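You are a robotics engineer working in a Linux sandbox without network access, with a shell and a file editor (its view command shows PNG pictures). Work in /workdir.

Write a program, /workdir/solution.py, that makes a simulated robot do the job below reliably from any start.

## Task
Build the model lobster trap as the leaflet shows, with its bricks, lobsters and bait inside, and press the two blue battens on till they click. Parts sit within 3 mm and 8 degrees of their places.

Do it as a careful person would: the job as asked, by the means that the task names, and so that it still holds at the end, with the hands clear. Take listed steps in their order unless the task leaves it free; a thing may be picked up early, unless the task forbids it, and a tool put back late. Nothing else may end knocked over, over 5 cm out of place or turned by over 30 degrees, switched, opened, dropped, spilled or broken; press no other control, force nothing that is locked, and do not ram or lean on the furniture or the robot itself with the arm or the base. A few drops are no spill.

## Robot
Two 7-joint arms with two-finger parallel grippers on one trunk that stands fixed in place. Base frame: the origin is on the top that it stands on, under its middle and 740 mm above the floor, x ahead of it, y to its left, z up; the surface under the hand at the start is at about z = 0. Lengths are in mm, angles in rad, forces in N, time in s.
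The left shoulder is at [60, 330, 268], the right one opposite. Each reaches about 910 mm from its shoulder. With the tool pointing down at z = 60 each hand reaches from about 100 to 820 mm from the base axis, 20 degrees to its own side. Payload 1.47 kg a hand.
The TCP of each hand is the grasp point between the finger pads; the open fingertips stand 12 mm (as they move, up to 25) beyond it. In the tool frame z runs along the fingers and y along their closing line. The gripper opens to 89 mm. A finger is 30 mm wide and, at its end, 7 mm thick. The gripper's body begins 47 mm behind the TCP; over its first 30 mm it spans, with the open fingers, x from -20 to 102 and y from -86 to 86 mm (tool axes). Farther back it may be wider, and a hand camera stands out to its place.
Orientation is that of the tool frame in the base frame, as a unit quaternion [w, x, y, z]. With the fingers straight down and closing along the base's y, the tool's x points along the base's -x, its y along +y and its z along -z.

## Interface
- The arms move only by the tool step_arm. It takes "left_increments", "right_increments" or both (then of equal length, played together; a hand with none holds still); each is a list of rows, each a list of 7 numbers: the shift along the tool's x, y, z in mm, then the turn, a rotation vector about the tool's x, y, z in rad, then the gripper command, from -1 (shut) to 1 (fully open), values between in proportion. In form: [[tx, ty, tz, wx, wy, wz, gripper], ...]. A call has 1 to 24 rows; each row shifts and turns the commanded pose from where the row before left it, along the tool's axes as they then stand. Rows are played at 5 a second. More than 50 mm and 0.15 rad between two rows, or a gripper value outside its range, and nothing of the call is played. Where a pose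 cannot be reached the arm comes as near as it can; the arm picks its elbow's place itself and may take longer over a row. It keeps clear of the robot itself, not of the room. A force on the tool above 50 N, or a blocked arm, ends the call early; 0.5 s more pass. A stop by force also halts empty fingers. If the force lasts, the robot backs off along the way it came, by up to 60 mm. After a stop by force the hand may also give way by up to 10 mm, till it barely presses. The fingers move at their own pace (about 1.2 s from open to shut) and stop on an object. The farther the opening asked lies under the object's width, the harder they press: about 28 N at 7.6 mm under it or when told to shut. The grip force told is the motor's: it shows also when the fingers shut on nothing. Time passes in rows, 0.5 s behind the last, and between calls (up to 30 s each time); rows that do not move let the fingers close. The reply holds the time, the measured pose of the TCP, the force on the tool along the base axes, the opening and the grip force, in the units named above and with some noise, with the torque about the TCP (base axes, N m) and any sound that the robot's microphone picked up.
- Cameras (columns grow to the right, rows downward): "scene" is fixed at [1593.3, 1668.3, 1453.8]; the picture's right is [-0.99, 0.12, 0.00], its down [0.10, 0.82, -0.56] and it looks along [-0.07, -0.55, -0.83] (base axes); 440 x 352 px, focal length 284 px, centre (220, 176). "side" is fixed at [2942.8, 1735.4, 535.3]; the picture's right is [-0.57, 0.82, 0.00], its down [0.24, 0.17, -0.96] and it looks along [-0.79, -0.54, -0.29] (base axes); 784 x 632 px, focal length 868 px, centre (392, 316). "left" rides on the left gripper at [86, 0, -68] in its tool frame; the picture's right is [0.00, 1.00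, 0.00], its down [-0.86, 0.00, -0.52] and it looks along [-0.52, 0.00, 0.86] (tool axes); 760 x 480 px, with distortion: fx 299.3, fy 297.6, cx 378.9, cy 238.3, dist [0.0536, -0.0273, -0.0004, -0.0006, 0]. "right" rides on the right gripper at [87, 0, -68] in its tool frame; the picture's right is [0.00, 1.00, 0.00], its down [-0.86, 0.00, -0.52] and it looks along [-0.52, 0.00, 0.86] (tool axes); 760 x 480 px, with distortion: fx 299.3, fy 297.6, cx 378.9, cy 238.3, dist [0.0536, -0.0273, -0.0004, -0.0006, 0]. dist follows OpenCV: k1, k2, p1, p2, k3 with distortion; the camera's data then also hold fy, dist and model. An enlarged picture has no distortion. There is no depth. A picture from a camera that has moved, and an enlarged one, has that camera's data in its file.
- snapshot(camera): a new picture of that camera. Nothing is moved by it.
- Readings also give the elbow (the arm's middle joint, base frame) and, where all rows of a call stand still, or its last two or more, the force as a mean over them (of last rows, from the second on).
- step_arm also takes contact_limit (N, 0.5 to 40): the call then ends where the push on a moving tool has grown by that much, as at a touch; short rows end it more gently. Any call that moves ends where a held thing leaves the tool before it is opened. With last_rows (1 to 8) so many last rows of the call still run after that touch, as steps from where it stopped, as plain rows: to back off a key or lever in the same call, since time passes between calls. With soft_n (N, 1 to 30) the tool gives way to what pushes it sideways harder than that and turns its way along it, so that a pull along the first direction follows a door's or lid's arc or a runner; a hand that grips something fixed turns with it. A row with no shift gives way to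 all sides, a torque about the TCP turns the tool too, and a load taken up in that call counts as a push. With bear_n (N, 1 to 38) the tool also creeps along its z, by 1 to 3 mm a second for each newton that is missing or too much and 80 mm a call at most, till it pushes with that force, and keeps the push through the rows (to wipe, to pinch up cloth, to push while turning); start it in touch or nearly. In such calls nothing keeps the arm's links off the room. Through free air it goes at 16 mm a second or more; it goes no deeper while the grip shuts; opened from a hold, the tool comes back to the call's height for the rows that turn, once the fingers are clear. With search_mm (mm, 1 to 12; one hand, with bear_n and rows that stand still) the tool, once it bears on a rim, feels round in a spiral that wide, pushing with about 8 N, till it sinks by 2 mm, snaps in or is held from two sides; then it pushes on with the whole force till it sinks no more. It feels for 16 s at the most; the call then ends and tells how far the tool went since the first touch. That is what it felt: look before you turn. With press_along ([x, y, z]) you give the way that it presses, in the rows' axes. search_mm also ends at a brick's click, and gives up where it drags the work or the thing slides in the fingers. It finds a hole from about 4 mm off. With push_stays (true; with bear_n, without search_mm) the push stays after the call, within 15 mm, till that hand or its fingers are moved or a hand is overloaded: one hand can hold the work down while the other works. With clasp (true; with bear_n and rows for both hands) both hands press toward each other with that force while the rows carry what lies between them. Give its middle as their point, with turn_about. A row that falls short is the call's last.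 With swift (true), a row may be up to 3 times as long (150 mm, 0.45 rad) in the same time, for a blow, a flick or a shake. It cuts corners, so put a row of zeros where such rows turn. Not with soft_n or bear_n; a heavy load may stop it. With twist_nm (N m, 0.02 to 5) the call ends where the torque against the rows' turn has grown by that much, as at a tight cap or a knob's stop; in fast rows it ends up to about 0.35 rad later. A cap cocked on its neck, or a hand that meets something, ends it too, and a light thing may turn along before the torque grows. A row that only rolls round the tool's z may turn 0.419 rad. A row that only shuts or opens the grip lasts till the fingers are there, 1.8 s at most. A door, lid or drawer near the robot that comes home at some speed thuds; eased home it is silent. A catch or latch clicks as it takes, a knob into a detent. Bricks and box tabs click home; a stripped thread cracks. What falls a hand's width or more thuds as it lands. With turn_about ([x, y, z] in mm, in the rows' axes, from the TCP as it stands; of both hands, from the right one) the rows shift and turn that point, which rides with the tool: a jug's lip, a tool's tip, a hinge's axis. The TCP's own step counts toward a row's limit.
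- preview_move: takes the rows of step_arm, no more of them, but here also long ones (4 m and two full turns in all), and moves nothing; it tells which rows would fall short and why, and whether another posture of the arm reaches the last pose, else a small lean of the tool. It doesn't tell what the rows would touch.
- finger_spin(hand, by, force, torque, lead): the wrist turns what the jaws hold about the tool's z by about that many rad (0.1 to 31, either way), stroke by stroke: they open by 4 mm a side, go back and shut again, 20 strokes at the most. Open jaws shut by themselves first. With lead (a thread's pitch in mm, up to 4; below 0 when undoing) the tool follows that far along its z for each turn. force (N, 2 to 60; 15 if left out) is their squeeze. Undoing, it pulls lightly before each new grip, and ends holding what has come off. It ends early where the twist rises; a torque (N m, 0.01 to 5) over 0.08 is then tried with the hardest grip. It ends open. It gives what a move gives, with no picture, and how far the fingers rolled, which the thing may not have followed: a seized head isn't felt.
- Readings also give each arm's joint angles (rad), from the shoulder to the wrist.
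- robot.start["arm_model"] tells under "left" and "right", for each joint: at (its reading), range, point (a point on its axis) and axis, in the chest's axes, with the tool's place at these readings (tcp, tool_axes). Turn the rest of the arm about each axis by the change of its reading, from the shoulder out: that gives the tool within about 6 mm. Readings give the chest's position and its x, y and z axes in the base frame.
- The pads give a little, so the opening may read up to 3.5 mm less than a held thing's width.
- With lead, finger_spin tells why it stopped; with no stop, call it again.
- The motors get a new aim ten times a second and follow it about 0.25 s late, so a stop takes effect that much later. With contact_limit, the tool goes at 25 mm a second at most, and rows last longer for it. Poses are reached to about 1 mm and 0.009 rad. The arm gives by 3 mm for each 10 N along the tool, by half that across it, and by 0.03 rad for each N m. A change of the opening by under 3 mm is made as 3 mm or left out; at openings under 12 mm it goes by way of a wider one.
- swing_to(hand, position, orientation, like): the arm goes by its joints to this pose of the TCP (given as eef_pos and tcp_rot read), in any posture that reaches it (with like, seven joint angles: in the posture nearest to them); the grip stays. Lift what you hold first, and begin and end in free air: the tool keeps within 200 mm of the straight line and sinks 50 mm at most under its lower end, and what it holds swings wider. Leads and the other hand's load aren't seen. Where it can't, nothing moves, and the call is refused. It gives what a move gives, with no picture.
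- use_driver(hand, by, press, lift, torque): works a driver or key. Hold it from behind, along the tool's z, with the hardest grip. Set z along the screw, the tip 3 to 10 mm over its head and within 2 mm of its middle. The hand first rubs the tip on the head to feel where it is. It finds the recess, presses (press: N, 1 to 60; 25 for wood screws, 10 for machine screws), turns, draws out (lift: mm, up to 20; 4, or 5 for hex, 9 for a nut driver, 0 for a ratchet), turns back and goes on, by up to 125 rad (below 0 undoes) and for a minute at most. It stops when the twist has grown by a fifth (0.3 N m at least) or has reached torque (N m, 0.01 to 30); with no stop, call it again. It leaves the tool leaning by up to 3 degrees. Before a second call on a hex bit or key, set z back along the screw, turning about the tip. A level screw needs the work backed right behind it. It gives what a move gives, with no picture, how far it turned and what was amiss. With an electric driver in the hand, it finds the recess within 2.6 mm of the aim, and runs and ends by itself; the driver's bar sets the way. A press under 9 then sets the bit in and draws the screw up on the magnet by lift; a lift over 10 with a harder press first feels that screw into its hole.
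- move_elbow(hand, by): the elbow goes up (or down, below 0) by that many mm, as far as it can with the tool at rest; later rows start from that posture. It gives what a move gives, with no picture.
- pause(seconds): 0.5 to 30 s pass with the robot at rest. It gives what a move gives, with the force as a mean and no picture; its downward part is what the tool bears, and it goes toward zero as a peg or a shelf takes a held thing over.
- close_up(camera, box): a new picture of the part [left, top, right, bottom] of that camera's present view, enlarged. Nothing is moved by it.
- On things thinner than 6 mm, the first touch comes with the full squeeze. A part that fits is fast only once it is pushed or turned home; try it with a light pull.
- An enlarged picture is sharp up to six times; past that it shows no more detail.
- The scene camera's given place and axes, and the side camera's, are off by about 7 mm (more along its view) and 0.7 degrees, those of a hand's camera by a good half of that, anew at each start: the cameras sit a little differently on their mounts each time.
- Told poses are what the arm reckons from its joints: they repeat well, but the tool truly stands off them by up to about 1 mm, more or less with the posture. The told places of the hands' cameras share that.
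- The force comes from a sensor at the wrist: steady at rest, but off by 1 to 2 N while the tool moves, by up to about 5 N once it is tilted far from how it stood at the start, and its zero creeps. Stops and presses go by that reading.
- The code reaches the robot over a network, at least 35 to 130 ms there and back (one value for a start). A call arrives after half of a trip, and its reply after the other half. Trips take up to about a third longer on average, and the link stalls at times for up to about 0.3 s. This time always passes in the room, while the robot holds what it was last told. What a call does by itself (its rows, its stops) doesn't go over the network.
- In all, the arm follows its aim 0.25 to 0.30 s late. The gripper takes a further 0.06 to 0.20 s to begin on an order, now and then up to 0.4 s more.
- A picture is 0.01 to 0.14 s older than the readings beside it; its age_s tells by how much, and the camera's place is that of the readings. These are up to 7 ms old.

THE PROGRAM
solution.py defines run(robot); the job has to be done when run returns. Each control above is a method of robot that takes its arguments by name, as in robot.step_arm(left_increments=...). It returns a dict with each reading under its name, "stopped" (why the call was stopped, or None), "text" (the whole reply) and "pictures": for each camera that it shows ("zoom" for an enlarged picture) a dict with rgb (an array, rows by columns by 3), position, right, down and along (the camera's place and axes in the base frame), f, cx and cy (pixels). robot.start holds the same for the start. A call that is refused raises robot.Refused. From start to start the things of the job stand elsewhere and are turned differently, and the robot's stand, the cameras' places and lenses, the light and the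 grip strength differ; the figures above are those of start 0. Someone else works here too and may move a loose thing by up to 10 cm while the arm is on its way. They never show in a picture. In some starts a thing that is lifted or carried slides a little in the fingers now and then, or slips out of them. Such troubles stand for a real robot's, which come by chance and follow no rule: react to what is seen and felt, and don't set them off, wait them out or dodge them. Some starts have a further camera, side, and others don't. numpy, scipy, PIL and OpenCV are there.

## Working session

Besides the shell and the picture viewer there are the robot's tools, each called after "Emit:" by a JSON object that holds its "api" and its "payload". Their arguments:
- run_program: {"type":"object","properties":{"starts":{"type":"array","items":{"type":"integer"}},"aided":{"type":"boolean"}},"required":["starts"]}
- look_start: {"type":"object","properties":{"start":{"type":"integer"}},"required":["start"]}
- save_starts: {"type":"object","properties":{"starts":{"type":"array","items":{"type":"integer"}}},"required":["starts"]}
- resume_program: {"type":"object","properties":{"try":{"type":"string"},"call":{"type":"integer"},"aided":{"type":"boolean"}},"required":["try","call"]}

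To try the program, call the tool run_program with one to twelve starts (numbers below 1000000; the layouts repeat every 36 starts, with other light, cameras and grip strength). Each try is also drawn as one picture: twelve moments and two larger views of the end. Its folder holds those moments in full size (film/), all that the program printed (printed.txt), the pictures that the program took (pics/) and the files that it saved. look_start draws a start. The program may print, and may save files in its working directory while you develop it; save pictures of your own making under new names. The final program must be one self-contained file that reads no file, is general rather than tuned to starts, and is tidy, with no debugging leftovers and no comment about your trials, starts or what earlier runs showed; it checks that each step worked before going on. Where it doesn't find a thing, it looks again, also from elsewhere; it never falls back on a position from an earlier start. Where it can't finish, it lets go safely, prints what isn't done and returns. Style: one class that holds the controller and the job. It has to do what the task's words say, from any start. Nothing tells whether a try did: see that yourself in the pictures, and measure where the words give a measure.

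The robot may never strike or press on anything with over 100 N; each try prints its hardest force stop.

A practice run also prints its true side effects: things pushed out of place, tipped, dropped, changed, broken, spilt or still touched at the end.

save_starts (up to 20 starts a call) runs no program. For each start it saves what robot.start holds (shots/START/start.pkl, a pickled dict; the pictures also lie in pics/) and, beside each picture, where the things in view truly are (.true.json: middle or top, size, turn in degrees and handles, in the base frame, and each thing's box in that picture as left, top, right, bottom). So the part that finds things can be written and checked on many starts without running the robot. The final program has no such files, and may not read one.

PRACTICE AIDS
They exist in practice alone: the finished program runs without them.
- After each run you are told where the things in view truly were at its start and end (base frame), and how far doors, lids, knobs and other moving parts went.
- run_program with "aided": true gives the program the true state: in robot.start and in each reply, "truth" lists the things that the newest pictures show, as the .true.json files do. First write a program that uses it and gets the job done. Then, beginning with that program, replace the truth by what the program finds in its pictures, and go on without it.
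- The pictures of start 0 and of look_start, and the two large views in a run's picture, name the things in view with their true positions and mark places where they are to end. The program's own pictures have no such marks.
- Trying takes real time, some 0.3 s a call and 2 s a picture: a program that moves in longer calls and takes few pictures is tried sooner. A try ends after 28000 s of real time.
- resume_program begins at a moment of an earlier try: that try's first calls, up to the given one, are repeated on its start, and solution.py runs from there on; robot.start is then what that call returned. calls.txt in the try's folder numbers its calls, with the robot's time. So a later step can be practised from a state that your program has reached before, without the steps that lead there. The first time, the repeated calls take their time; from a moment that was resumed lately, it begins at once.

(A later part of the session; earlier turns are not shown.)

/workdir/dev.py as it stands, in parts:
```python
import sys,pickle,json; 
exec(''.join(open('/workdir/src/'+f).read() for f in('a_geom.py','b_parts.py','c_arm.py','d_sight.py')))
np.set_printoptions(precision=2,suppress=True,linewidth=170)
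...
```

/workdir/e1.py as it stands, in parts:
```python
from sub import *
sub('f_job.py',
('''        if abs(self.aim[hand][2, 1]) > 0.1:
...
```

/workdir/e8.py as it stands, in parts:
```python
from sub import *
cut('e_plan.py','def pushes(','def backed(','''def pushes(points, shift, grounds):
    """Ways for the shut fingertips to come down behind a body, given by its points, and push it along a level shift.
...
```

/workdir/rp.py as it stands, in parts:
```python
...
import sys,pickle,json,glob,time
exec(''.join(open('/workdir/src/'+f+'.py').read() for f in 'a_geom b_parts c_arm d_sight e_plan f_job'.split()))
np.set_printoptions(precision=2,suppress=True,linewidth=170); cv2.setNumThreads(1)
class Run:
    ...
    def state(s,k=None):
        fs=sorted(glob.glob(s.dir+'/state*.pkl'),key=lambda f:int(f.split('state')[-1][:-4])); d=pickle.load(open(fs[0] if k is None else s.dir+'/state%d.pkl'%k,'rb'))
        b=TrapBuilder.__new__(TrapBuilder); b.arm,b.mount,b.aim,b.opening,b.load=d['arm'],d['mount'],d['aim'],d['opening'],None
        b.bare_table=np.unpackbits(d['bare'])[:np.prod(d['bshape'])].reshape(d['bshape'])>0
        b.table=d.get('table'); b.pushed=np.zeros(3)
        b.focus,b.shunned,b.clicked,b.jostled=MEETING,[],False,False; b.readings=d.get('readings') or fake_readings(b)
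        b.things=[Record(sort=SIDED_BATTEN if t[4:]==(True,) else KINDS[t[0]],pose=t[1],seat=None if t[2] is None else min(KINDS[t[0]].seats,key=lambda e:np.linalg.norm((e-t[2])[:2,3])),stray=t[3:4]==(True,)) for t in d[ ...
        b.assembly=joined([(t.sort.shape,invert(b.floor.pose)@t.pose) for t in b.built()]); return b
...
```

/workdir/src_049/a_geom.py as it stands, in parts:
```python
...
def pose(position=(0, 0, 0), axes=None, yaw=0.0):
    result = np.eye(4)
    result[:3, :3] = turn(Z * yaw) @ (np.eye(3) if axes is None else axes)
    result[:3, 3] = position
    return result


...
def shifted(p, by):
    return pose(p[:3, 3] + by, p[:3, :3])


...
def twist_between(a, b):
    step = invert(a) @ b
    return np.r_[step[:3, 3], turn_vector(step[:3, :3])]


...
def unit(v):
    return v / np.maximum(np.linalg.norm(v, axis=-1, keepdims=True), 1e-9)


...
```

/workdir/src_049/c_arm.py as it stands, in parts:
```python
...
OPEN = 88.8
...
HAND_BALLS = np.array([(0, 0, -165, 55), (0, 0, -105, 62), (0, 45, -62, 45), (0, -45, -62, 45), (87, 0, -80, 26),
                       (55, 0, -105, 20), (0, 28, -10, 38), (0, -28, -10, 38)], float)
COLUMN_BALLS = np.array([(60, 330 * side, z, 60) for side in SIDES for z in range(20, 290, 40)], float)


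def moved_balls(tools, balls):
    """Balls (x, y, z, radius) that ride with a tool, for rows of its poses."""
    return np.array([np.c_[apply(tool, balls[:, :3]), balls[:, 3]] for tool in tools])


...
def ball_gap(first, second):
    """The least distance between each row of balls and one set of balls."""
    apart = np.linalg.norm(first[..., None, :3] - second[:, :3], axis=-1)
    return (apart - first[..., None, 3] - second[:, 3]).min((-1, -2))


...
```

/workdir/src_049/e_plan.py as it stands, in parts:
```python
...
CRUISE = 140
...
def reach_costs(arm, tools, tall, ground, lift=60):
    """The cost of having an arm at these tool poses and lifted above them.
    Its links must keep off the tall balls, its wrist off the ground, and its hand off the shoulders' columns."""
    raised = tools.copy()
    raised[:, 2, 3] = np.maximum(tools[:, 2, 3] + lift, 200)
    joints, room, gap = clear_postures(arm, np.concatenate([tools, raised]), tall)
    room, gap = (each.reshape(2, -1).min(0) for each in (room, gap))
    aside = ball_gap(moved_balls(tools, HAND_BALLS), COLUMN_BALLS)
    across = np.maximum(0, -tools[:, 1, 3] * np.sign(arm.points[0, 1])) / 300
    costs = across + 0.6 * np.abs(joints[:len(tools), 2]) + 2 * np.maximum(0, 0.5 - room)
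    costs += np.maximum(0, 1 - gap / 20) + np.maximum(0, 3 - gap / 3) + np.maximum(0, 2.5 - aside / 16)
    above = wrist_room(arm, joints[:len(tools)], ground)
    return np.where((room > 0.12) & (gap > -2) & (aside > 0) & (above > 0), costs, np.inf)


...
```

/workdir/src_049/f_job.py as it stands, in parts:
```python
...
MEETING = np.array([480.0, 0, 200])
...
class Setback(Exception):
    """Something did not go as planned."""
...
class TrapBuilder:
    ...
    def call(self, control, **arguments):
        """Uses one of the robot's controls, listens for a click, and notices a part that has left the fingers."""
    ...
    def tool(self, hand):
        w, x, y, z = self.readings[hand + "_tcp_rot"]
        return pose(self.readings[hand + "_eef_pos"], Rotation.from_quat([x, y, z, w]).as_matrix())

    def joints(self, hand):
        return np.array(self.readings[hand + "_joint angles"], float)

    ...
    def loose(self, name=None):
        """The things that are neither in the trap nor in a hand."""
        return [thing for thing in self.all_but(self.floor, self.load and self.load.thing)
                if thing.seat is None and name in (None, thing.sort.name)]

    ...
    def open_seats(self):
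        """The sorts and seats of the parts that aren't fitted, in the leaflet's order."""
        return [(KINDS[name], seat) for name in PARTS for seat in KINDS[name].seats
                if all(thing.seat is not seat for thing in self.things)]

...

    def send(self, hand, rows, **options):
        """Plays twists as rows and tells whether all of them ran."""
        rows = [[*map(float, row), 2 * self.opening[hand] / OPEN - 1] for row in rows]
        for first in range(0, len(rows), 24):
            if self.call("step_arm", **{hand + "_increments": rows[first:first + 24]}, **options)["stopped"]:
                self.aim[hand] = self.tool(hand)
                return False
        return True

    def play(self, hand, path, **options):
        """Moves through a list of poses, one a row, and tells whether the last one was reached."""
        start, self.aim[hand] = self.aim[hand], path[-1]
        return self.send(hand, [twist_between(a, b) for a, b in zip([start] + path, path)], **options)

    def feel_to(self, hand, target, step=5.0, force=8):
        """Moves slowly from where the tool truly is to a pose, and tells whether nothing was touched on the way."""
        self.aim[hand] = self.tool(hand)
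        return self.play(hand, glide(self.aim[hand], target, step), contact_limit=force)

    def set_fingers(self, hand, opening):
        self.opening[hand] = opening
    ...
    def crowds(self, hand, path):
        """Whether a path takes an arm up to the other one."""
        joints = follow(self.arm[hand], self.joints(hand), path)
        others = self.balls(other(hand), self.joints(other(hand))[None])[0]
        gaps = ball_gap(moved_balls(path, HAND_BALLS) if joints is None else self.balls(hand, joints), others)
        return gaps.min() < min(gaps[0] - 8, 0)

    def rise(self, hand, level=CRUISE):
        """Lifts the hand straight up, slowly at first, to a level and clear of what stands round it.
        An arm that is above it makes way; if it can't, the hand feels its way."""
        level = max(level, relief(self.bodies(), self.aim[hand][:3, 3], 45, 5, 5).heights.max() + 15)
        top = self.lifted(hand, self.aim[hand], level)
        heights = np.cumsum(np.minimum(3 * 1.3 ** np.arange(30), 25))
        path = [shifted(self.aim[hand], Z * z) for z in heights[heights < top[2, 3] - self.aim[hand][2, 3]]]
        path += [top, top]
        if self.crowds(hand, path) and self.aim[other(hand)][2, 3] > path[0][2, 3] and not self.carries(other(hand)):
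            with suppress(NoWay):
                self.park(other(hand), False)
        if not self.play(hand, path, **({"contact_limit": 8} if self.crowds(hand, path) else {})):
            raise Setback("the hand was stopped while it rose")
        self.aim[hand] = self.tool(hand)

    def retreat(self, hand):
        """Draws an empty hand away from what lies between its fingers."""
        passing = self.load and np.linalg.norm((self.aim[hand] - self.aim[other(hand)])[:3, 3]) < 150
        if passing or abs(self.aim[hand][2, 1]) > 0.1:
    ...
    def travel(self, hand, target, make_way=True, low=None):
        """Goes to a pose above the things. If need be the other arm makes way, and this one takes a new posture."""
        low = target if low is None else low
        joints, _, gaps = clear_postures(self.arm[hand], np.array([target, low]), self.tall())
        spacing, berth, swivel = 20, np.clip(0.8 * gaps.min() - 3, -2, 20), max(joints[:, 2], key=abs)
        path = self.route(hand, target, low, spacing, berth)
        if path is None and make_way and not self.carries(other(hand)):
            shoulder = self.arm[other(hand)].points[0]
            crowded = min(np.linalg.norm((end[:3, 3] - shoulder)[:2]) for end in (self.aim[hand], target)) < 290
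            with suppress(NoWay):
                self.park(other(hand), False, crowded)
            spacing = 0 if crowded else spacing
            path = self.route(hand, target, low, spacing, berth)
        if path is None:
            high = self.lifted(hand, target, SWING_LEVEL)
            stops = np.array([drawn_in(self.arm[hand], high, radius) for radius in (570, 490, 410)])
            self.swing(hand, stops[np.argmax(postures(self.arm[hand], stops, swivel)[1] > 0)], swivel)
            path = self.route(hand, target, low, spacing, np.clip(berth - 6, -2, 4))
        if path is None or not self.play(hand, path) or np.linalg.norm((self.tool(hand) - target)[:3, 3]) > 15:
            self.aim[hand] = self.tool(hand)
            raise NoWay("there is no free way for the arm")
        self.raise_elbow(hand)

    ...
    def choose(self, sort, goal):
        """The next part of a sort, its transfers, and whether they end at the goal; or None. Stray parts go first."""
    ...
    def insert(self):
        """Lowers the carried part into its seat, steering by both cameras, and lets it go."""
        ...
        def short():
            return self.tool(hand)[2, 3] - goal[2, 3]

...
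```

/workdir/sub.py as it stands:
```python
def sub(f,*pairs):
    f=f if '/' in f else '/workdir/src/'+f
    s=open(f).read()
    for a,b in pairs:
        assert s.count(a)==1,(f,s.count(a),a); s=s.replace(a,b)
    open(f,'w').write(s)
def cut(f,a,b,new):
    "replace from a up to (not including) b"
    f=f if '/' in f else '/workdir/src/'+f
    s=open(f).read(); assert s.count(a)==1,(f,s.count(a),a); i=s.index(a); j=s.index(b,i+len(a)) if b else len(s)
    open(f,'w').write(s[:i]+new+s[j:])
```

```bash
cd /workdir && cat > /tmp/p.py <<'E'
import sys; sys.path.insert(0,'/workdir')
from sub import sub,cut
cut('f_job.py','    def send(self, hand, rows, **options):','    def feel_to(','''    def send(self, hand, rows, **options):
        """Plays up to 24 twists as rows and tells whether they ran without a stop."""
        rows = [[*map(float, row), 2 * self.opening[hand] / OPEN - 1] for row in rows]
        reply = self.call("step_arm", **{hand + "_increments": rows}, **options)
        if reply["stopped"] or "out of reach" in reply["text"]:
            self.aim[hand] = self.tool(hand)
        return not reply["stopped"]

    def play(self, hand, path, **options):
        """Moves through a list of poses, one a row, and tells whether the last one was reached.
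        Rows count from where the tool stands, so no more of them are played once it has fallen short."""
        for first in range(0, len(path), 24):
            leg = [self.aim[hand]] + path[first:first + 24]
            self.aim[hand] = leg[-1]
            ran = self.send(hand, [twist_between(a, b) for a, b in pairwise(leg)], **options)
            if not ran or np.linalg.norm(twist_between(leg[-1], self.tool(hand)) * np.repeat((1, 100), 3)) > 15:
                return False
        return True

''')
sub('f_job.py',
('''    def rise(self, hand, level=CRUISE):
        """Lifts the hand straight up, slowly at first, to a level and clear of what stands round it.
        An arm that is above it makes way; if it can't, the hand feels its way."""''',
'''    def rise(self, hand, level=CRUISE, sidesteps=2):
        """Lifts the hand straight up, slowly at first, to a level and clear of what stands round it.
        An arm that is above it makes way; if it can't, the hand feels its way. Where it gets no higher, the hand
        steps toward the table's middle."""'''),
('''        if not self.play(hand, path, **({"contact_limit": 8} if self.crowds(hand, path) else {})):
            raise Setback("the hand was stopped while it rose")
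        self.aim[hand] = self.tool(hand)
''','''        if not self.play(hand, path, **({"contact_limit": 8} if self.crowds(hand, path) else {})):
            if self.readings["stopped"] or not sidesteps:
                raise Setback("the hand was stopped while it rose")
            self.feel_to(hand, shifted(self.tool(hand), 40 * unit((MEETING - top[:3, 3]) * (1, 1, 0))), force=5)
            self.rise(hand, level, sidesteps - 1)
        self.aim[hand] = self.tool(hand)
'''),
('''if path is None or not self.play(hand, path) or np.linalg.norm((self.tool(hand) - target)[:3, 3]) > 15:''','''if path is None or not self.play(hand, path):'''))
sub('e_plan.py',
('''Its links must keep off the tall balls, its wrist off the ground, and its hand off the shoulders' columns."""''',
'''Its links must keep off the tall balls, its wrist off the ground, and its hand off the shoulders' columns and,
    if it can, out of the room in which the other shoulder turns."""'''),
('''    across = np.maximum(0, -tools''','''    beside = ball_gap(moved_balls(raised, HAND_BALLS), np.r_[arm.points[0] * (1, -1, 1), SHOULDER_SWEEP][None])
    across = np.maximum(0, -tools'''),
('''2 * np.maximum(0, 0.5 - room)
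    costs +=''','''2 * np.maximum(0, 0.5 - room) + np.clip(3 - beside / 12, 0, 3)
    costs +='''))
sub('c_arm.py',('''for z in range(20, 290, 40)], float)
''','''for z in range(20, 290, 40)], float)
SHOULDER_SWEEP = 115
'''))
E
python /tmp/p.py && python build.py && awk 'length>120' src/[a-f]_*.py; sed -n '/    def press(/,/    def [a-z_]*(self.*):$/p' src/f_job.py | head -24
cat > t81.py <<'E'
"plans at every state of a run"
from rp import *
R=Run(sys.argv[1]); seen=set()
for k in sorted(int(f.split('state')[-1][:-4]) for f in glob.glob(R.dir+'/state*.pkl')):
    b=R.state(k)
    if not b.open_seats(): continue
    sort,seat=b.open_seats()[0]
    if sort.name not in sys.argv[2].split(',') or len(b.open_seats()) in seen or not b.loose(sort.name): continue
    seen.add(len(b.open_seats())); r=b.choose(sort,b.floor.pose@seat)
    old=next((l.split('plan')[1].split('[')[0] for l in open(R.dir+'/log.txt') if l.startswith('%d '%k) and ' plan ' in l),'')
    print(k,sort.name,'old',old,'new',r and ([(p.hand,round(float(p.cost),2)) for p in r[1]],r[2]),flush=True)
E
python t81.py 053_start3027 "bead,lobster,brick,end frame,buoy,batten" > /tmp/a.txt & python t81.py 050_start383 "bead,lobster,brick,end frame,buoy,batten" > /tmp/b.txt; wait; cat /tmp/a.txt /tmp/b.txt
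```

```text
2783 lines
    costs = across + 0.6 * np.abs(joints[:len(tools), 2]) + 2 * np.maximum(0, 0.5 - room) + np.clip(3 - beside / 12, 0, 3)
    def press(self, batten):
        """Presses on a batten with the shut fingertips, ever harder, till it clicks."""
        self.focus, along = middle_of(batten), batten.pose[:3, 0]
        tools = np.array([pose(self.focus + Z * (5 + tip_depth(0)), DOWN, np.arctan2(along[1], along[0]) + half)
                          for half in (0, np.pi)])
        ground = grounds_at(self.bodies(), self.focus)[2]
        costs = {(hand, k): cost + np.linalg.norm((self.aim[hand] - tools[k]) / (1, 1, 1, 100))
                 for hand in HANDS for k, cost in enumerate(reach_costs(self.arm[hand], tools, self.tall(), ground))}
        hand, k = min(costs, key=costs.get)
        self.set_fingers(hand, 0)
        self.hover(hand, tools[k], 16)
        self.feel_to(hand, shifted(tools[k], Z * 5))
        self.feel_to(hand, shifted(tools[k], -Z * 14), 2, 6)
        for _ in range(14):
            force, astray = np.linalg.norm(self.readings[hand + "_ft_force"]), (self.tool(hand) - tools[k])[:3, 3]
            if self.clicked or force > HARDEST or np.linalg.norm(astray) > 6:
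                break
            self.play(hand, [shifted(self.aim[hand], -astray * (0.5, 0.5, 0) - Z * 3)] * 2)
        self.play(hand, glide(self.aim[hand], shifted(self.tool(hand), Z * 10), 5))
        self.rise(hand)
        if not self.clicked:
            if force > HARDEST:  # it may lie on its wrong face, so it is taken as upside down from here on
                batten.sort = SIDED_BATTEN
                batten.pose = min(like_poses(KINDS["batten"], batten.pose), key=lambda each: each[2, 2])
57 bead old  right 1.12 24 34  new ([('left', 1.76)], True)
86 lobster old  left 0.25 21 31  new ([('left', 0.25)], True)
116 lobster old  left 0.96 21 31  new ([('left', 0.96)], True)
138 brick old  right 1.95 56 66  new ([('right', 1.95)], True)
167 brick old  left 3.3 56 66  new ([('left', 3.3)], False)
255 end frame old  right 0.35 16 26  new ([('right', 0.35)], True)
278 end frame old  right 0.71 16 26  new ([('right', 0.71)], True)
513 buoy old  right 1.89 30 40  new ([('left', 1.92)], True)
579 batten old  right 1.33 16 26  new ([('left', 3.04)], True)
618 batten old  right 4.1 16 26  new ([('left', 4.7)], True)
54 bead old  right 1.29 24 34  new ([('left', 1.59)], True)
85 lobster old  left 0.27 21 31  new ([('left', 0.27)], True)
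108 lobster old  left 1.05 21 31  new ([('left', 1.05)], True)
130 brick old  left 1.21 56 66  new ([('left', 1.21)], True)
173 brick old  left 1.92 56 66  new ([('left', 1.92)], True)
240 end frame old  left 0.19 16 26  new ([('left', 0.19)], True)
262 end frame old  right 0.57 16 26  new ([('right', 0.57)], True)
396 buoy old  left 1.89 30 40  new ([('left', 1.89)], True)
416 batten old  right 2.7 16 26  new ([('right', 5.7)], True)
453 batten old  right 4.15 16 26  new ([('right', 7.15)], True)
```

```bash
cd /workdir && awk 'length>120 {print FILENAME": "FNR}' src/[a-f]_*.py; grep -n "def reach_costs" -A48 src/e_plan.py; ls runs | tail -15; wc -l src/*.py
```

```text
src/e_plan.py: 86
75:def reach_costs(arm, tools, tall, ground, lift=60):
76-    """The cost of having an arm at these tool poses and lifted above them.
77-    Its links must keep off the tall balls, its wrist off the ground, and its hand off the shoulders' columns and,
78-    if it can, out of the room in which the other shoulder turns."""
79-    raised = tools.copy()
80-    raised[:, 2, 3] = np.maximum(tools[:, 2, 3] + lift, 200)
81-    joints, room, gap = clear_postures(arm, np.concatenate([tools, raised]), tall)
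82-    room, gap = (each.reshape(2, -1).min(0) for each in (room, gap))
83-    aside = ball_gap(moved_balls(tools, HAND_BALLS), COLUMN_BALLS)
84-    beside = ball_gap(moved_balls(raised, HAND_BALLS), np.r_[arm.points[0] * (1, -1, 1), SHOULDER_SWEEP][None])
85-    across = np.maximum(0, -tools[:, 1, 3] * np.sign(arm.points[0, 1])) / 300
86-    costs = across + 0.6 * np.abs(joints[:len(tools), 2]) + 2 * np.maximum(0, 0.5 - room) + np.clip(3 - beside / 12, 0, 3)
87-    costs += np.maximum(0, 1 - gap / 20) + np.maximum(0, 3 - gap / 3) + np.maximum(0, 2.5 - aside / 16)
88-    above = wrist_room(arm, joints[:len(tools)], ground)
89-    return np.where((room > 0.12) & (gap > -2) & (aside > 0) & (above > 0), costs, np.inf)
90-
91-
92-def aversion(shunned, axes, places):
93-    """The cost of a hand at these places for being like tool poses that have failed; three failures rule it out."""
94-    gaps = [np.linalg.norm(places - tool[:3, 3], axis=-1) for tool in shunned if (axes * tool[:3, :3]).sum() > 2.9]
95-    near, same = (sum(gap < most for gap in gaps) for most in (60, 7))
96-    return np.where(near < 3, 0.5 * near + 0.6 * same, np.inf)
97-
98-
99-def stance(sort, place, grounds, tall, arms, shunned, among=None):
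100-    """One end of a transfer, where a part has a pose: the groups of holds (among some) that are free there and, for
101-    each hand and group, each hold's cost at the best of the like poses and which pose that is."""
102-    poses, tried, tools = like_poses(sort, place), [], []
103-    for g, group in enumerate(holds_of(sort.name)):
104-        for w, where in enumerate(poses) if among is None or g in among else ():
105-            axes = where[:3, :3] @ group.axes
106-            tilt = np.arccos(np.clip(-axes[2, 2], -1, 1))
107-            if tilt < sort.tilt:
108-                places = apply(where, group.places)
109-                free, roomy = hand_room(grounds, group.width, axes, places)
110-                if free.any():
111-                    costs = np.where(free, np.where(roomy, 0, 0.3) + 1.2 * tilt, np.inf)
112-                    costs += aversion(shunned, axes, places)
113-                    tried.append((g, w, costs, len(tools) + group.sample_of))
114-                    tools += [pose(each, axes) for each in places[group.samples]]
115-    result, lift = {hand: {} for hand in arms}, max(CRUISE - apply(place, sort.shape.corners)[:, 2].min(), 60)
116-    for hand, arm in arms.items() if tried else ():
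117-        reach = reach_costs(arm, np.array(tools), tall, grounds[2], lift)
118-        for g, w, costs, index in tried:
119-            best, which = result[hand].get(g, (np.inf, 0))
120-            result[hand][g] = np.minimum(best, costs + reach[index]), np.where(costs + reach[index] < best, w, which)
121-    groups = {g for costs in result.values() for g in costs if np.isfinite(costs[g][0]).any()}
122-    return Record(where=place, poses=poses, grounds=grounds, groups=groups, costs=result)
123-
051_start3027
051_start3028
051_start3029
051_start3030
051_start3031
051_start3032
051_start3033
052_start3027
053_start3027
053_start399
054_start3027
055_start3027
056_start3027
057_start3027
058_start3027
   202 src/a_geom.py
   154 src/b_parts.py
   216 src/c_arm.py
   665 src/d_sight.py
   229 src/e_plan.py
  1182 src/f_job.py
   128 src/z_dev.py
  2776 total
```

```bash
cd /workdir && diff -ru src_049 src | grep -v "^Only in" | head -200
```

```text
diff -ru src_049/c_arm.py src/c_arm.py
--- src_049/c_arm.py	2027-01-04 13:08:55.717605236 +0000
+++ src/c_arm.py	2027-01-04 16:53:28.812002661 +0000
@@ -121,6 +121,7 @@
 HAND_BALLS = np.array([(0, 0, -165, 55), (0, 0, -105, 62), (0, 45, -62, 45), (0, -45, -62, 45), (87, 0, -80, 26),
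                        (55, 0, -105, 20), (0, 28, -10, 38), (0, -28, -10, 38)], float)
 COLUMN_BALLS = np.array([(60, 330 * side, z, 60) for side in SIDES for z in range(20, 290, 40)], float)
+SHOULDER_SWEEP = 115
 
 
 def moved_balls(tools, balls):
diff -ru src_049/e_plan.py src/e_plan.py
--- src_049/e_plan.py	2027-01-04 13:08:55.717680636 +0000
+++ src/e_plan.py	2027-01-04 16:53:28.811196710 +0000
@@ -74,14 +74,16 @@
 
 def reach_costs(arm, tools, tall, ground, lift=60):
     """The cost of having an arm at these tool poses and lifted above them.
-    Its links must keep off the tall balls, its wrist off the ground, and its hand off the shoulders' columns."""
+    Its links must keep off the tall balls, its wrist off the ground, and its hand off the shoulders' columns and,
+    if it can, out of the room in which the other shoulder turns."""
     raised = tools.copy()
     raised[:, 2, 3] = np.maximum(tools[:, 2, 3] + lift, 200)
     joints, room, gap = clear_postures(arm, np.concatenate([tools, raised]), tall)
     room, gap = (each.reshape(2, -1).min(0) for each in (room, gap))
     aside = ball_gap(moved_balls(tools, HAND_BALLS), COLUMN_BALLS)
+    beside = ball_gap(moved_balls(raised, HAND_BALLS), np.r_[arm.points[0] * (1, -1, 1), SHOULDER_SWEEP][None])
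     across = np.maximum(0, -tools[:, 1, 3] * np.sign(arm.points[0, 1])) / 300
-    costs = across + 0.6 * np.abs(joints[:len(tools), 2]) + 2 * np.maximum(0, 0.5 - room)
+    costs = across + 0.6 * np.abs(joints[:len(tools), 2]) + 2 * np.maximum(0, 0.5 - room) + np.clip(3 - beside / 12, 0, 3)
     costs += np.maximum(0, 1 - gap / 20) + np.maximum(0, 3 - gap / 3) + np.maximum(0, 2.5 - aside / 16)
     above = wrist_room(arm, joints[:len(tools)], ground)
     return np.where((room > 0.12) & (gap > -2) & (aside > 0) & (above > 0), costs, np.inf)
diff -ru src_049/f_job.py src/f_job.py
--- src_049/f_job.py	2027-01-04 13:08:55.717701396 +0000
+++ src/f_job.py	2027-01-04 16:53:28.810193769 +0000
@@ -169,18 +169,23 @@
     # ------------------------------------------------------------ moving the arms
 
     def send(self, hand, rows, **options):
-        """Plays twists as rows and tells whether all of them ran."""
+        """Plays up to 24 twists as rows and tells whether they ran without a stop."""
         rows = [[*map(float, row), 2 * self.opening[hand] / OPEN - 1] for row in rows]
-        for first in range(0, len(rows), 24):
-            if self.call("step_arm", **{hand + "_increments": rows[first:first + 24]}, **options)["stopped"]:
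-                self.aim[hand] = self.tool(hand)
-                return False
-        return True
+        reply = self.call("step_arm", **{hand + "_increments": rows}, **options)
+        if reply["stopped"] or "out of reach" in reply["text"]:
+            self.aim[hand] = self.tool(hand)
+        return not reply["stopped"]
 
     def play(self, hand, path, **options):
-        """Moves through a list of poses, one a row, and tells whether the last one was reached."""
-        start, self.aim[hand] = self.aim[hand], path[-1]
-        return self.send(hand, [twist_between(a, b) for a, b in zip([start] + path, path)], **options)
+        """Moves through a list of poses, one a row, and tells whether the last one was reached.
+        Rows count from where the tool stands, so no more of them are played once it has fallen short."""
+        for first in range(0, len(path), 24):
+            leg = [self.aim[hand]] + path[first:first + 24]
+            self.aim[hand] = leg[-1]
+            ran = self.send(hand, [twist_between(a, b) for a, b in pairwise(leg)], **options)
+            if not ran or np.linalg.norm(twist_between(leg[-1], self.tool(hand)) * np.repeat((1, 100), 3)) > 15:
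+                return False
+        return True
 
     def feel_to(self, hand, target, step=5.0, force=8):
         """Moves slowly from where the tool truly is to a pose, and tells whether nothing was touched on the way."""
@@ -280,9 +285,10 @@
         gaps = ball_gap(moved_balls(path, HAND_BALLS) if joints is None else self.balls(hand, joints), others)
         return gaps.min() < min(gaps[0] - 8, 0)
 
-    def rise(self, hand, level=CRUISE):
+    def rise(self, hand, level=CRUISE, sidesteps=2):
         """Lifts the hand straight up, slowly at first, to a level and clear of what stands round it.
-        An arm that is above it makes way; if it can't, the hand feels its way."""
+        An arm that is above it makes way; if it can't, the hand feels its way. Where it gets no higher, the hand
+        steps toward the table's middle."""
         level = max(level, relief(self.bodies(), self.aim[hand][:3, 3], 45, 5, 5).heights.max() + 15)
         top = self.lifted(hand, self.aim[hand], level)
         heights = np.cumsum(np.minimum(3 * 1.3 ** np.arange(30), 25))
@@ -292,7 +298,10 @@
             with suppress(NoWay):
                 self.park(other(hand), False)
         if not self.play(hand, path, **({"contact_limit": 8} if self.crowds(hand, path) else {})):
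-            raise Setback("the hand was stopped while it rose")
+            if self.readings["stopped"] or not sidesteps:
+                raise Setback("the hand was stopped while it rose")
+            self.feel_to(hand, shifted(self.tool(hand), 40 * unit((MEETING - top[:3, 3]) * (1, 1, 0))), force=5)
+            self.rise(hand, level, sidesteps - 1)
         self.aim[hand] = self.tool(hand)
 
     def retreat(self, hand):
@@ -329,7 +338,7 @@
             stops = np.array([drawn_in(self.arm[hand], high, radius) for radius in (570, 490, 410)])
             self.swing(hand, stops[np.argmax(postures(self.arm[hand], stops, swivel)[1] > 0)], swivel)
             path = self.route(hand, target, low, spacing, np.clip(berth - 6, -2, 4))
-        if path is None or not self.play(hand, path) or np.linalg.norm((self.tool(hand) - target)[:3, 3]) > 15:
+        if path is None or not self.play(hand, path):
             self.aim[hand] = self.tool(hand)
             raise NoWay("there is no free way for the arm")
         self.raise_elbow(hand)
```

```bash
cd /workdir && python - <<'E'
p='src/e_plan.py'
s=open(p).read()
old="""    costs = across + 0.6 * np.abs(joints[:len(tools), 2]) + 2 * np.maximum(0, 0.5 - room) + np.clip(3 - beside / 12, 0, 3)
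    costs += np.maximum(0, 1 - gap / 20) + np.maximum(0, 3 - gap / 3) + np.maximum(0, 2.5 - aside / 16)
"""
new="""    costs = across + 0.6 * np.abs(joints[:len(tools), 2]) + 2 * np.maximum(0, 0.5 - room)
    costs += np.maximum(0, 1 - gap / 20) + np.maximum(0, 3 - gap / 3)
    costs += np.maximum(0, 2.5 - aside / 16) + np.clip(3 - beside / 12, 0, 3)
"""
assert old in s
open(p,'w').write(s.replace(old,new))
E
grep -n "self.send(" src/*.py; grep -n "pairwise" src/a_geom.py; python build.py && python -c "import ast;ast.parse(open('solution.py').read())" && sed -n 165,380p src/f_job.py
```

```text
src/f_job.py:185:            ran = self.send(hand, [twist_between(a, b) for a, b in pairwise(leg)], **options)
src/f_job.py:197:        self.send(hand, np.zeros((1, 6)))
src/f_job.py:1049:            self.send(hand, np.zeros((4, 6)), bear_n=8, search_mm=3, press_along=(-goal[2, :3]).tolist())
14:from itertools import compress, islice, pairwise, product
2784 lines
        thing.seat = seat
        self.move_floor(self.floor.pose)
        self.assembly = joined([(each.sort.shape, invert(self.floor.pose) @ each.pose) for each in self.built()])

    # ------------------------------------------------------------ moving the arms

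    def send(self, hand, rows, **options):
        """Plays up to 24 twists as rows and tells whether they ran without a stop."""
        rows = [[*map(float, row), 2 * self.opening[hand] / OPEN - 1] for row in rows]
        reply = self.call("step_arm", **{hand + "_increments": rows}, **options)
        if reply["stopped"] or "out of reach" in reply["text"]:
            self.aim[hand] = self.tool(hand)
        return not reply["stopped"]

    def play(self, hand, path, **options):
        """Moves through a list of poses, one a row, and tells whether the last one was reached.
        Rows count from where the tool stands, so no more of them are played once it has fallen short."""
        for first in range(0, len(path), 24):
            leg = [self.aim[hand]] + path[first:first + 24]
            self.aim[hand] = leg[-1]
            ran = self.send(hand, [twist_between(a, b) for a, b in pairwise(leg)], **options)
            if not ran or np.linalg.norm(twist_between(leg[-1], self.tool(hand)) * np.repeat((1, 100), 3)) > 15:
                return False
        return True

    def feel_to(self, hand, target, step=5.0, force=8):
        """Moves slowly from where the tool truly is to a pose, and tells whether nothing was touched on the way."""
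        self.aim[hand] = self.tool(hand)
        return self.play(hand, glide(self.aim[hand], target, step), contact_limit=force)

    def set_fingers(self, hand, opening):
        self.opening[hand] = opening
        self.send(hand, np.zeros((1, 6)))

    def outline(self, hand):
        """Points on the hand and on what it carries, in the tool's axes."""
        points = [thinned(part, 250) for part in hand_points(self.gap(hand), self.gap(hand))]
        if self.carries(hand):
            form = self.load.thing.sort.shape
            points.append(apply(self.load.pose, np.vstack([form.corners, thinned(form.edges[:, :3], 150)])))
        return np.vstack(points)

    def lifted(self, hand, tool, level=CRUISE):
        """A tool pose, raised till all of the hand and its load is above a level."""
        return shifted(tool, Z * max(0, level - apply(tool, self.outline(hand))[:, 2].min()))

    def balls(self, hand, joints):
        """Balls that cover an arm with its hand and load, for rows of joint angles."""
        own = HAND_BALLS
        if self.carries(hand):
            corners = corners_of(Record(sort=self.load.thing.sort, pose=self.load.pose))
            own = np.vstack([own, np.c_[corners, np.full(len(corners), 20)]])
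        arm = self.arm[hand]
        return np.concatenate([link_balls(arm, joints), moved_balls(arm_state(arm, joints)[0], own)], 1)

    def tall(self):
        """Balls along the upper edges of the leaflet, which stands as high as the shoulders."""
        edges = [apply(sheet.pose, sheet.sort.shape.edges[::5, :3]) for sheet in self.loose("leaflet")]
        points = np.vstack(edges + [Z * 1e4])
        return np.pad(points[points[:, 2] > 170], ((0, 0), (0, 1)))

    def surroundings(self):
        """Height maps that keep the hands, and the arms' links, off everything that stands round them."""
        bodies = self.bodies()
        return relief(bodies + [(TRUNK, pose())], (400, 0), 900, 10, 18), relief(bodies, (400, 0), 900, 15, 62)

    def margins(self, hand, tools, joints, grounds, others):
        """For poses of an arm: how far it stays above the things, off the other arm's balls and off the leaflet."""
        points, balls = self.outline(hand), self.balls(hand, joints)
        links = balls[:, 6:19, :3] - Z * balls[:, 6:19, 3:]
        above = headroom(grounds[0], np.array([apply(tool, points) for tool in tools]))
        above = np.minimum(above, headroom(grounds[1], links) + 15)
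        return above, ball_gap(balls, others), link_gap(self.arm[hand], joints, self.tall())

    def route(self, hand, target, low, spacing, berth):
        """A path to a pose above the things that the arm can follow freely, or None. It keeps a spacing from the
        other arm, and ends so that the arm can go on down to a low pose a berth away from the leaflet."""
        arm, start, grounds = self.arm[hand], self.aim[hand], self.surroundings()
        others = self.balls(other(hand), self.joints(other(hand))[None])[0]
        _, (spaced,), (offset,) = self.margins(hand, [start], self.joints(hand)[None], grounds, others)
        least = min(0.1, leeway(arm, self.joints(hand)) - 0.01)
        for level, winding in product((CRUISE, 210, 310), (0, 1, -1)):
            up, over = self.lifted(hand, start, level), self.lifted(hand, target, level)
            rise, across = glide(start, up, 25) + [up], glide(up, over, 42, winding) + [over]
            path = rise + across + glide(over, target, 25) + [target]
            joints = None if cuts_in(arm, path) else follow(arm, self.joints(hand), path + glide(target, low, 50))
            if joints is None or link_gap(arm, joints[len(path) - 1:], self.tall()).min() < berth:
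                continue
            joints = joints[:len(path)]
            if leeway(arm, joints).min() < least or abs(joints[-1, 2]) > MOST_SWIVEL:
                continue
            clear, apart, off = self.margins(hand, path, joints, grounds, others)
            if clear[len(rise):].min() > 12 and apart.min() > min(spacing, spaced - 2) \
                    and off.min() > min(0.6 * berth, offset - 1, berth) and sag(arm, joints[-1]) < MOST_SAG:
                return path
        return None

    def swing(self, hand, target, swivel=0.0):
        """Goes high up and then to a pose by the joints, into a new posture. The arm is drawn in where it would be
        stretched, and while it passes the leaflet."""
        high = drawn_in(self.arm[hand], self.lifted(hand, self.aim[hand], SWING_LEVEL), 570)
        if path := self.route(hand, high, high, 0, 0):
            self.play(hand, path)
        self.rise(hand, SWING_LEVEL)
        arm, joints, stops = self.arm[hand], self.joints(hand), [(target, swivel)]
        way = np.linspace(joints, postures(arm, target[None], swivel)[0][0], 12)[1:-1]
        if link_gap(arm, way, self.tall()).min() < 18:
            stops[:0] = (drawn_in(arm, self.aim[hand], 430), joints[2]), (drawn_in(arm, target, 430), swivel)
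        for tool, roll in stops:
            x, y, z, w = Rotation.from_matrix(tool[:3, :3]).as_quat().tolist()
            reply = self.call("swing_to", hand=hand, position=tool[:3, 3].tolist(), orientation=[w, x, y, z],
                              like=postures(arm, tool[None], roll)[0][0].tolist())
            self.aim[hand] = self.tool(hand) if reply["stopped"] else tool
            if reply["stopped"]:
                raise Setback(reply["stopped"])

    def crowds(self, hand, path):
        """Whether a path takes an arm up to the other one."""
        joints = follow(self.arm[hand], self.joints(hand), path)
        others = self.balls(other(hand), self.joints(other(hand))[None])[0]
        gaps = ball_gap(moved_balls(path, HAND_BALLS) if joints is None else self.balls(hand, joints), others)
        return gaps.min() < min(gaps[0] - 8, 0)

    def rise(self, hand, level=CRUISE, sidesteps=2):
        """Lifts the hand straight up, slowly at first, to a level and clear of what stands round it.
        An arm that is above it makes way; if it can't, the hand feels its way. Where it gets no higher, the hand
        steps toward the table's middle."""
        level = max(level, relief(self.bodies(), self.aim[hand][:3, 3], 45, 5, 5).heights.max() + 15)
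        top = self.lifted(hand, self.aim[hand], level)
        heights = np.cumsum(np.minimum(3 * 1.3 ** np.arange(30), 25))
        path = [shifted(self.aim[hand], Z * z) for z in heights[heights < top[2, 3] - self.aim[hand][2, 3]]]
        path += [top, top]
        if self.crowds(hand, path) and self.aim[other(hand)][2, 3] > path[0][2, 3] and not self.carries(other(hand)):
            with suppress(NoWay):
                self.park(other(hand), False)
        if not self.play(hand, path, **({"contact_limit": 8} if self.crowds(hand, path) else {})):
            if self.readings["stopped"] or not sidesteps:
                raise Setback("the hand was stopped while it rose")
            self.feel_to(hand, shifted(self.tool(hand), 40 * unit((MEETING - top[:3, 3]) * (1, 1, 0))), force=5)
            self.rise(hand, level, sidesteps - 1)
        self.aim[hand] = self.tool(hand)

    def retreat(self, hand):
        """Draws an empty hand away from what lies between its fingers."""
        passing = self.load and np.linalg.norm((self.aim[hand] - self.aim[other(hand)])[:3, 3]) < 150
        if passing or abs(self.aim[hand][2, 1]) > 0.1:
            self.feel_to(hand, backed(self.aim[hand], 100))
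        self.rise(hand)

    def raise_elbow(self, hand):
        """Brings the elbow back on top, unless that takes the arm close to the leaflet."""
        arm, joints = self.arm[hand], self.joints(hand)
        way = np.linspace(joints, postures(arm, self.aim[hand][None])[0][0], 4)
        gaps, low = link_gap(arm, way, self.tall()), sag(arm, joints)
        worthwhile = (2 if gaps[0] < 45 else 6) < low < MOST_SAG and abs(joints[2]) < MOST_SWIVEL
        if worthwhile and gaps[1:].min() > min(gaps[0], 20):
            self.call("move_elbow", hand=hand, by=float(low + 10))

    def travel(self, hand, target, make_way=True, low=None):
        """Goes to a pose above the things. If need be the other arm makes way, and this one takes a new posture."""
        low = target if low is None else low
        joints, _, gaps = clear_postures(self.arm[hand], np.array([target, low]), self.tall())
        spacing, berth, swivel = 20, np.clip(0.8 * gaps.min() - 3, -2, 20), max(joints[:, 2], key=abs)
        path = self.route(hand, target, low, spacing, berth)
        if path is None and make_way and not self.carries(other(hand)):
            shoulder = self.arm[other(hand)].points[0]
            crowded = min(np.linalg.norm((end[:3, 3] - shoulder)[:2]) for end in (self.aim[hand], target)) < 290
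            with suppress(NoWay):
                self.park(other(hand), False, crowded)
            spacing = 0 if crowded else spacing
            path = self.route(hand, target, low, spacing, berth)
        if path is None:
            high = self.lifted(hand, target, SWING_LEVEL)
            stops = np.array([drawn_in(self.arm[hand], high, radius) for radius in (570, 490, 410)])
            self.swing(hand, stops[np.argmax(postures(self.arm[hand], stops, swivel)[1] > 0)], swivel)
            path = self.route(hand, target, low, spacing, np.clip(berth - 6, -2, 4))
        if path is None or not self.play(hand, path):
            self.aim[hand] = self.tool(hand)
            raise NoWay("there is no free way for the arm")
        self.raise_elbow(hand)

    def hover(self, hand, low, standoff=0):
        """Goes to a pose clear above the things, from which the hand can come down to a low one."""
        tool = self.lifted(hand, backed(low, standoff))
        lack = 15 - headroom(self.surroundings()[0], apply(tool, self.outline(hand)))
        self.travel(hand, shifted(tool, Z * max(lack, 0)), low=low)

    @contextmanager
    def trying(self, tool):
        """Shuns a tool pose from now on if what is done there fails."""
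        try:
            yield
        except Setback:
            self.shunned.append(tool)
            raise

    def park(self, hand, make_way=True, far=False):
        """Takes a hand out of the way; far, the whole arm leans aside and leaves room round its shoulder."""
        place = np.multiply((-20, 790, 490) if far else (380, 520, 380), (1, HANDS[hand], 1))
        options = np.array([pose(place, DOWN, yaw) for yaw in np.arange(12) * np.pi / 6])
        joints, room = postures(self.arm[hand], options)
        target = options[np.argmin(np.abs(joints[:, 6] - self.joints(hand)[6]) + 100 * (room < 0.3))]
        if far:
            self.swing(hand, target)
        else:
            self.travel(hand, target, make_way)

    # ------------------------------------------------------------ looking

    def look(self, hand, points=None):
        """A view from a hand's camera, enlarged to hold the points."""
        lens = self.lens[hand]
        size = np.array(lens["rgb"].shape[1::-1])
        low, high = np.zeros(2), size
        if points is not None:
            local = apply(invert(self.tool(hand) @ CAMERA), points)
```

```bash
cd /workdir && grep -n "self.play(\|self.feel_to(" src/f_job.py; sed -n 985,1075p src/f_job.py
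```

```text
193:        return self.play(hand, glide(self.aim[hand], target, step), contact_limit=force)
267:            self.play(hand, path)
300:        if not self.play(hand, path, **({"contact_limit": 8} if self.crowds(hand, path) else {})):
303:            self.feel_to(hand, shifted(self.tool(hand), 40 * unit((MEETING - top[:3, 3]) * (1, 1, 0))), force=5)
311:            self.feel_to(hand, backed(self.aim[hand], 100))
341:        if path is None or not self.play(hand, path):
781:            return self.feel_to(hand, backed(thing.pose @ plan.flip @ plan.hold, distance), step)
826:            self.feel_to(hand, shifted(self.tool(hand), aside + Z * 3), 2.5, 4)
850:        self.feel_to(first.hand, self.aim[first.hand] @ pose(-Z * 100))
874:            if not (self.feel_to(hand, shifted(push.tool, Z * 20)) and self.feel_to(hand, push.tool, 2.5, 5)):
876:        if not self.feel_to(hand, shifted(push.tool, stroke_of(push)), force=force):
879:        self.feel_to(hand, shifted(self.tool(hand), -way * min(gone, push.lead + 3)))
995:        if self.feel_to(hand, shifted(tool, Z * 14)):
996:            self.feel_to(hand, shifted(tool, -Z * 1.5), 2.5, 4)
1023:            if not self.feel_to(hand, shifted(trap @ seat @ invert(load.pose), Z * (sort.entry + 8))):
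1046:        self.feel_to(hand, shifted(goal, Z * (sort.entry + 2.5)), 2.5)
1047:        self.feel_to(hand, shifted(goal, -Z * 1.5), 2.5, 6)
1052:            self.feel_to(hand, shifted(goal, -Z * 14), 1.5, 12)
1055:        self.play(hand, glide(self.aim[hand], shifted(self.aim[hand], Z * 5), 2.5))
1080:        self.feel_to(hand, shifted(tools[k], Z * 5))
1081:        self.feel_to(hand, shifted(tools[k], -Z * 14), 2, 6)
1086:            self.play(hand, [shifted(self.aim[hand], -astray * (0.5, 0.5, 0) - Z * 3)] * 2)
1087:        self.play(hand, glide(self.aim[hand], shifted(self.tool(hand), Z * 10), 5))
        load, self.load = self.load, None
        load.thing.pose = self.tool(load.hand) @ load.pose
        self.focus = middle_of(load.thing)
        self.set_fingers(load.hand, slack_opening(load.width))
        self.retreat(load.hand)

    def set_down(self, goal):
        """Lowers the carried part onto a place till it touches, and lets it go."""
        hand, tool = self.load.hand, goal @ invert(self.load.pose)
        self.hover(hand, tool)
        if self.feel_to(hand, shifted(tool, Z * 14)):
            self.feel_to(hand, shifted(tool, -Z * 1.5), 2.5, 4)
        self.release()

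    def put_back(self):
        """Sets the carried part down where it came from or, if the arm can't get there, on a free spot."""
        load = self.load
        spots = self.free_spots(load.thing, load.origin[:3, :3], self.table_room(load.thing), [load.hand])
        for where in [load.origin] + [where for where, _ in spots]:
            with suppress(NoWay):
                return self.set_down(where)
        raise NoWay(f"there is no place to put the {load.thing.sort.name} down")

    def insert(self):
        """Lowers the carried part into its seat, steering by both cameras, and lets it go."""
        load, self.focus = self.load, middle_of(self.floor)
        hand, thing, sort, seat = load.hand, load.thing, load.thing.sort, load.goal
        load.tries += 1
        self.hover(hand, self.floor.pose @ seat @ invert(load.pose))
        if not self.watch(other(hand), sort, self.floor.pose @ seat, invert(load.pose)):
            raise Setback("there is no place to watch from")
        thing.pose = self.tool(hand) @ load.pose
        points = np.vstack([corners_of(thing, 15), corners_of(self.floor, 15)])
        views = [self.look(each, points) for each in (hand, other(hand))]
        link, trap = self.link_views(views)
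        if not self.fit_load(views):
            raise Setback(f"the {sort.name} isn't to be seen in the hand")
        for attempt in range(3):
            if not self.feel_to(hand, shifted(trap @ seat @ invert(load.pose), Z * (sort.entry + 8))):
                raise Setback(f"something is in the way of the {sort.name}")
            thing.pose = self.tool(hand) @ load.pose
            points = np.vstack([corners_of(thing, 30), corners_of(Record(sort=sort, pose=trap @ seat), 50)])
            views = [self.look(each, points) for each in (hand, other(hand))]
            views[1].pose = link @ views[1].pose
            fit = self.fit_trap(views, 1.5, trap)
            if fit.share < 0.3 or not self.fit_load(views):
                raise Setback(f"the {sort.name} or the trap has moved")
            trap = fit.pose
            self.move_floor(trap)
            if self.lower(trap @ seat @ invert(load.pose), attempt > 0 and load.tries == 1):
                return self.release()
        self.shunned.append(self.aim[other(hand)])
        raise Setback(f"the {sort.name} doesn't go into its seat")

    def lower(self, goal, feel_round):
        """Brings the tool down to a pose and tells whether the carried part has gone home; if not, it is eased off."""
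        hand, sort = self.load.hand, self.load.thing.sort

        def short():
            return self.tool(hand)[2, 3] - goal[2, 3]

        self.feel_to(hand, shifted(goal, Z * (sort.entry + 2.5)), 2.5)
        self.feel_to(hand, shifted(goal, -Z * 1.5), 2.5, 6)
        if feel_round and short() > NEARLY_HOME:
            self.send(hand, np.zeros((4, 6)), bear_n=8, search_mm=3, press_along=(-goal[2, :3]).tolist())
            self.aim[hand] = self.tool(hand)
        if (3.5 if sort.name == "batten" else 1.5) < short() < sort.entry - 2:
            self.feel_to(hand, shifted(goal, -Z * 14), 1.5, 12)
        if short() < NEARLY_HOME:
            return True
        self.play(hand, glide(self.aim[hand], shifted(self.aim[hand], Z * 5), 2.5))
        return False

    def confirm(self, hand, thing, seat):
        """Checks with both cameras that a part sits in its seat."""
        sort = thing.sort
        thing.pose = self.floor.pose @ seat
        views = [self.look(each, corners_of(thing, 70)) for each in (hand, other(hand))]
        start = self.link_views(views)[1] @ seat
        fit = self.fit_seated(thing, start, views)
        thing.pose = fit.pose
        if grade(fit) < SEEN or not seated(sort, fit.pose, start):
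            raise Setback(f"the {sort.name} doesn't sit in its seat")

    def press(self, batten):
        """Presses on a batten with the shut fingertips, ever harder, till it clicks."""
        self.focus, along = middle_of(batten), batten.pose[:3, 0]
        tools = np.array([pose(self.focus + Z * (5 + tip_depth(0)), DOWN, np.arctan2(along[1], along[0]) + half)
                          for half in (0, np.pi)])
        ground = grounds_at(self.bodies(), self.focus)[2]
        costs = {(hand, k): cost + np.linalg.norm((self.aim[hand] - tools[k]) / (1, 1, 1, 100))
```

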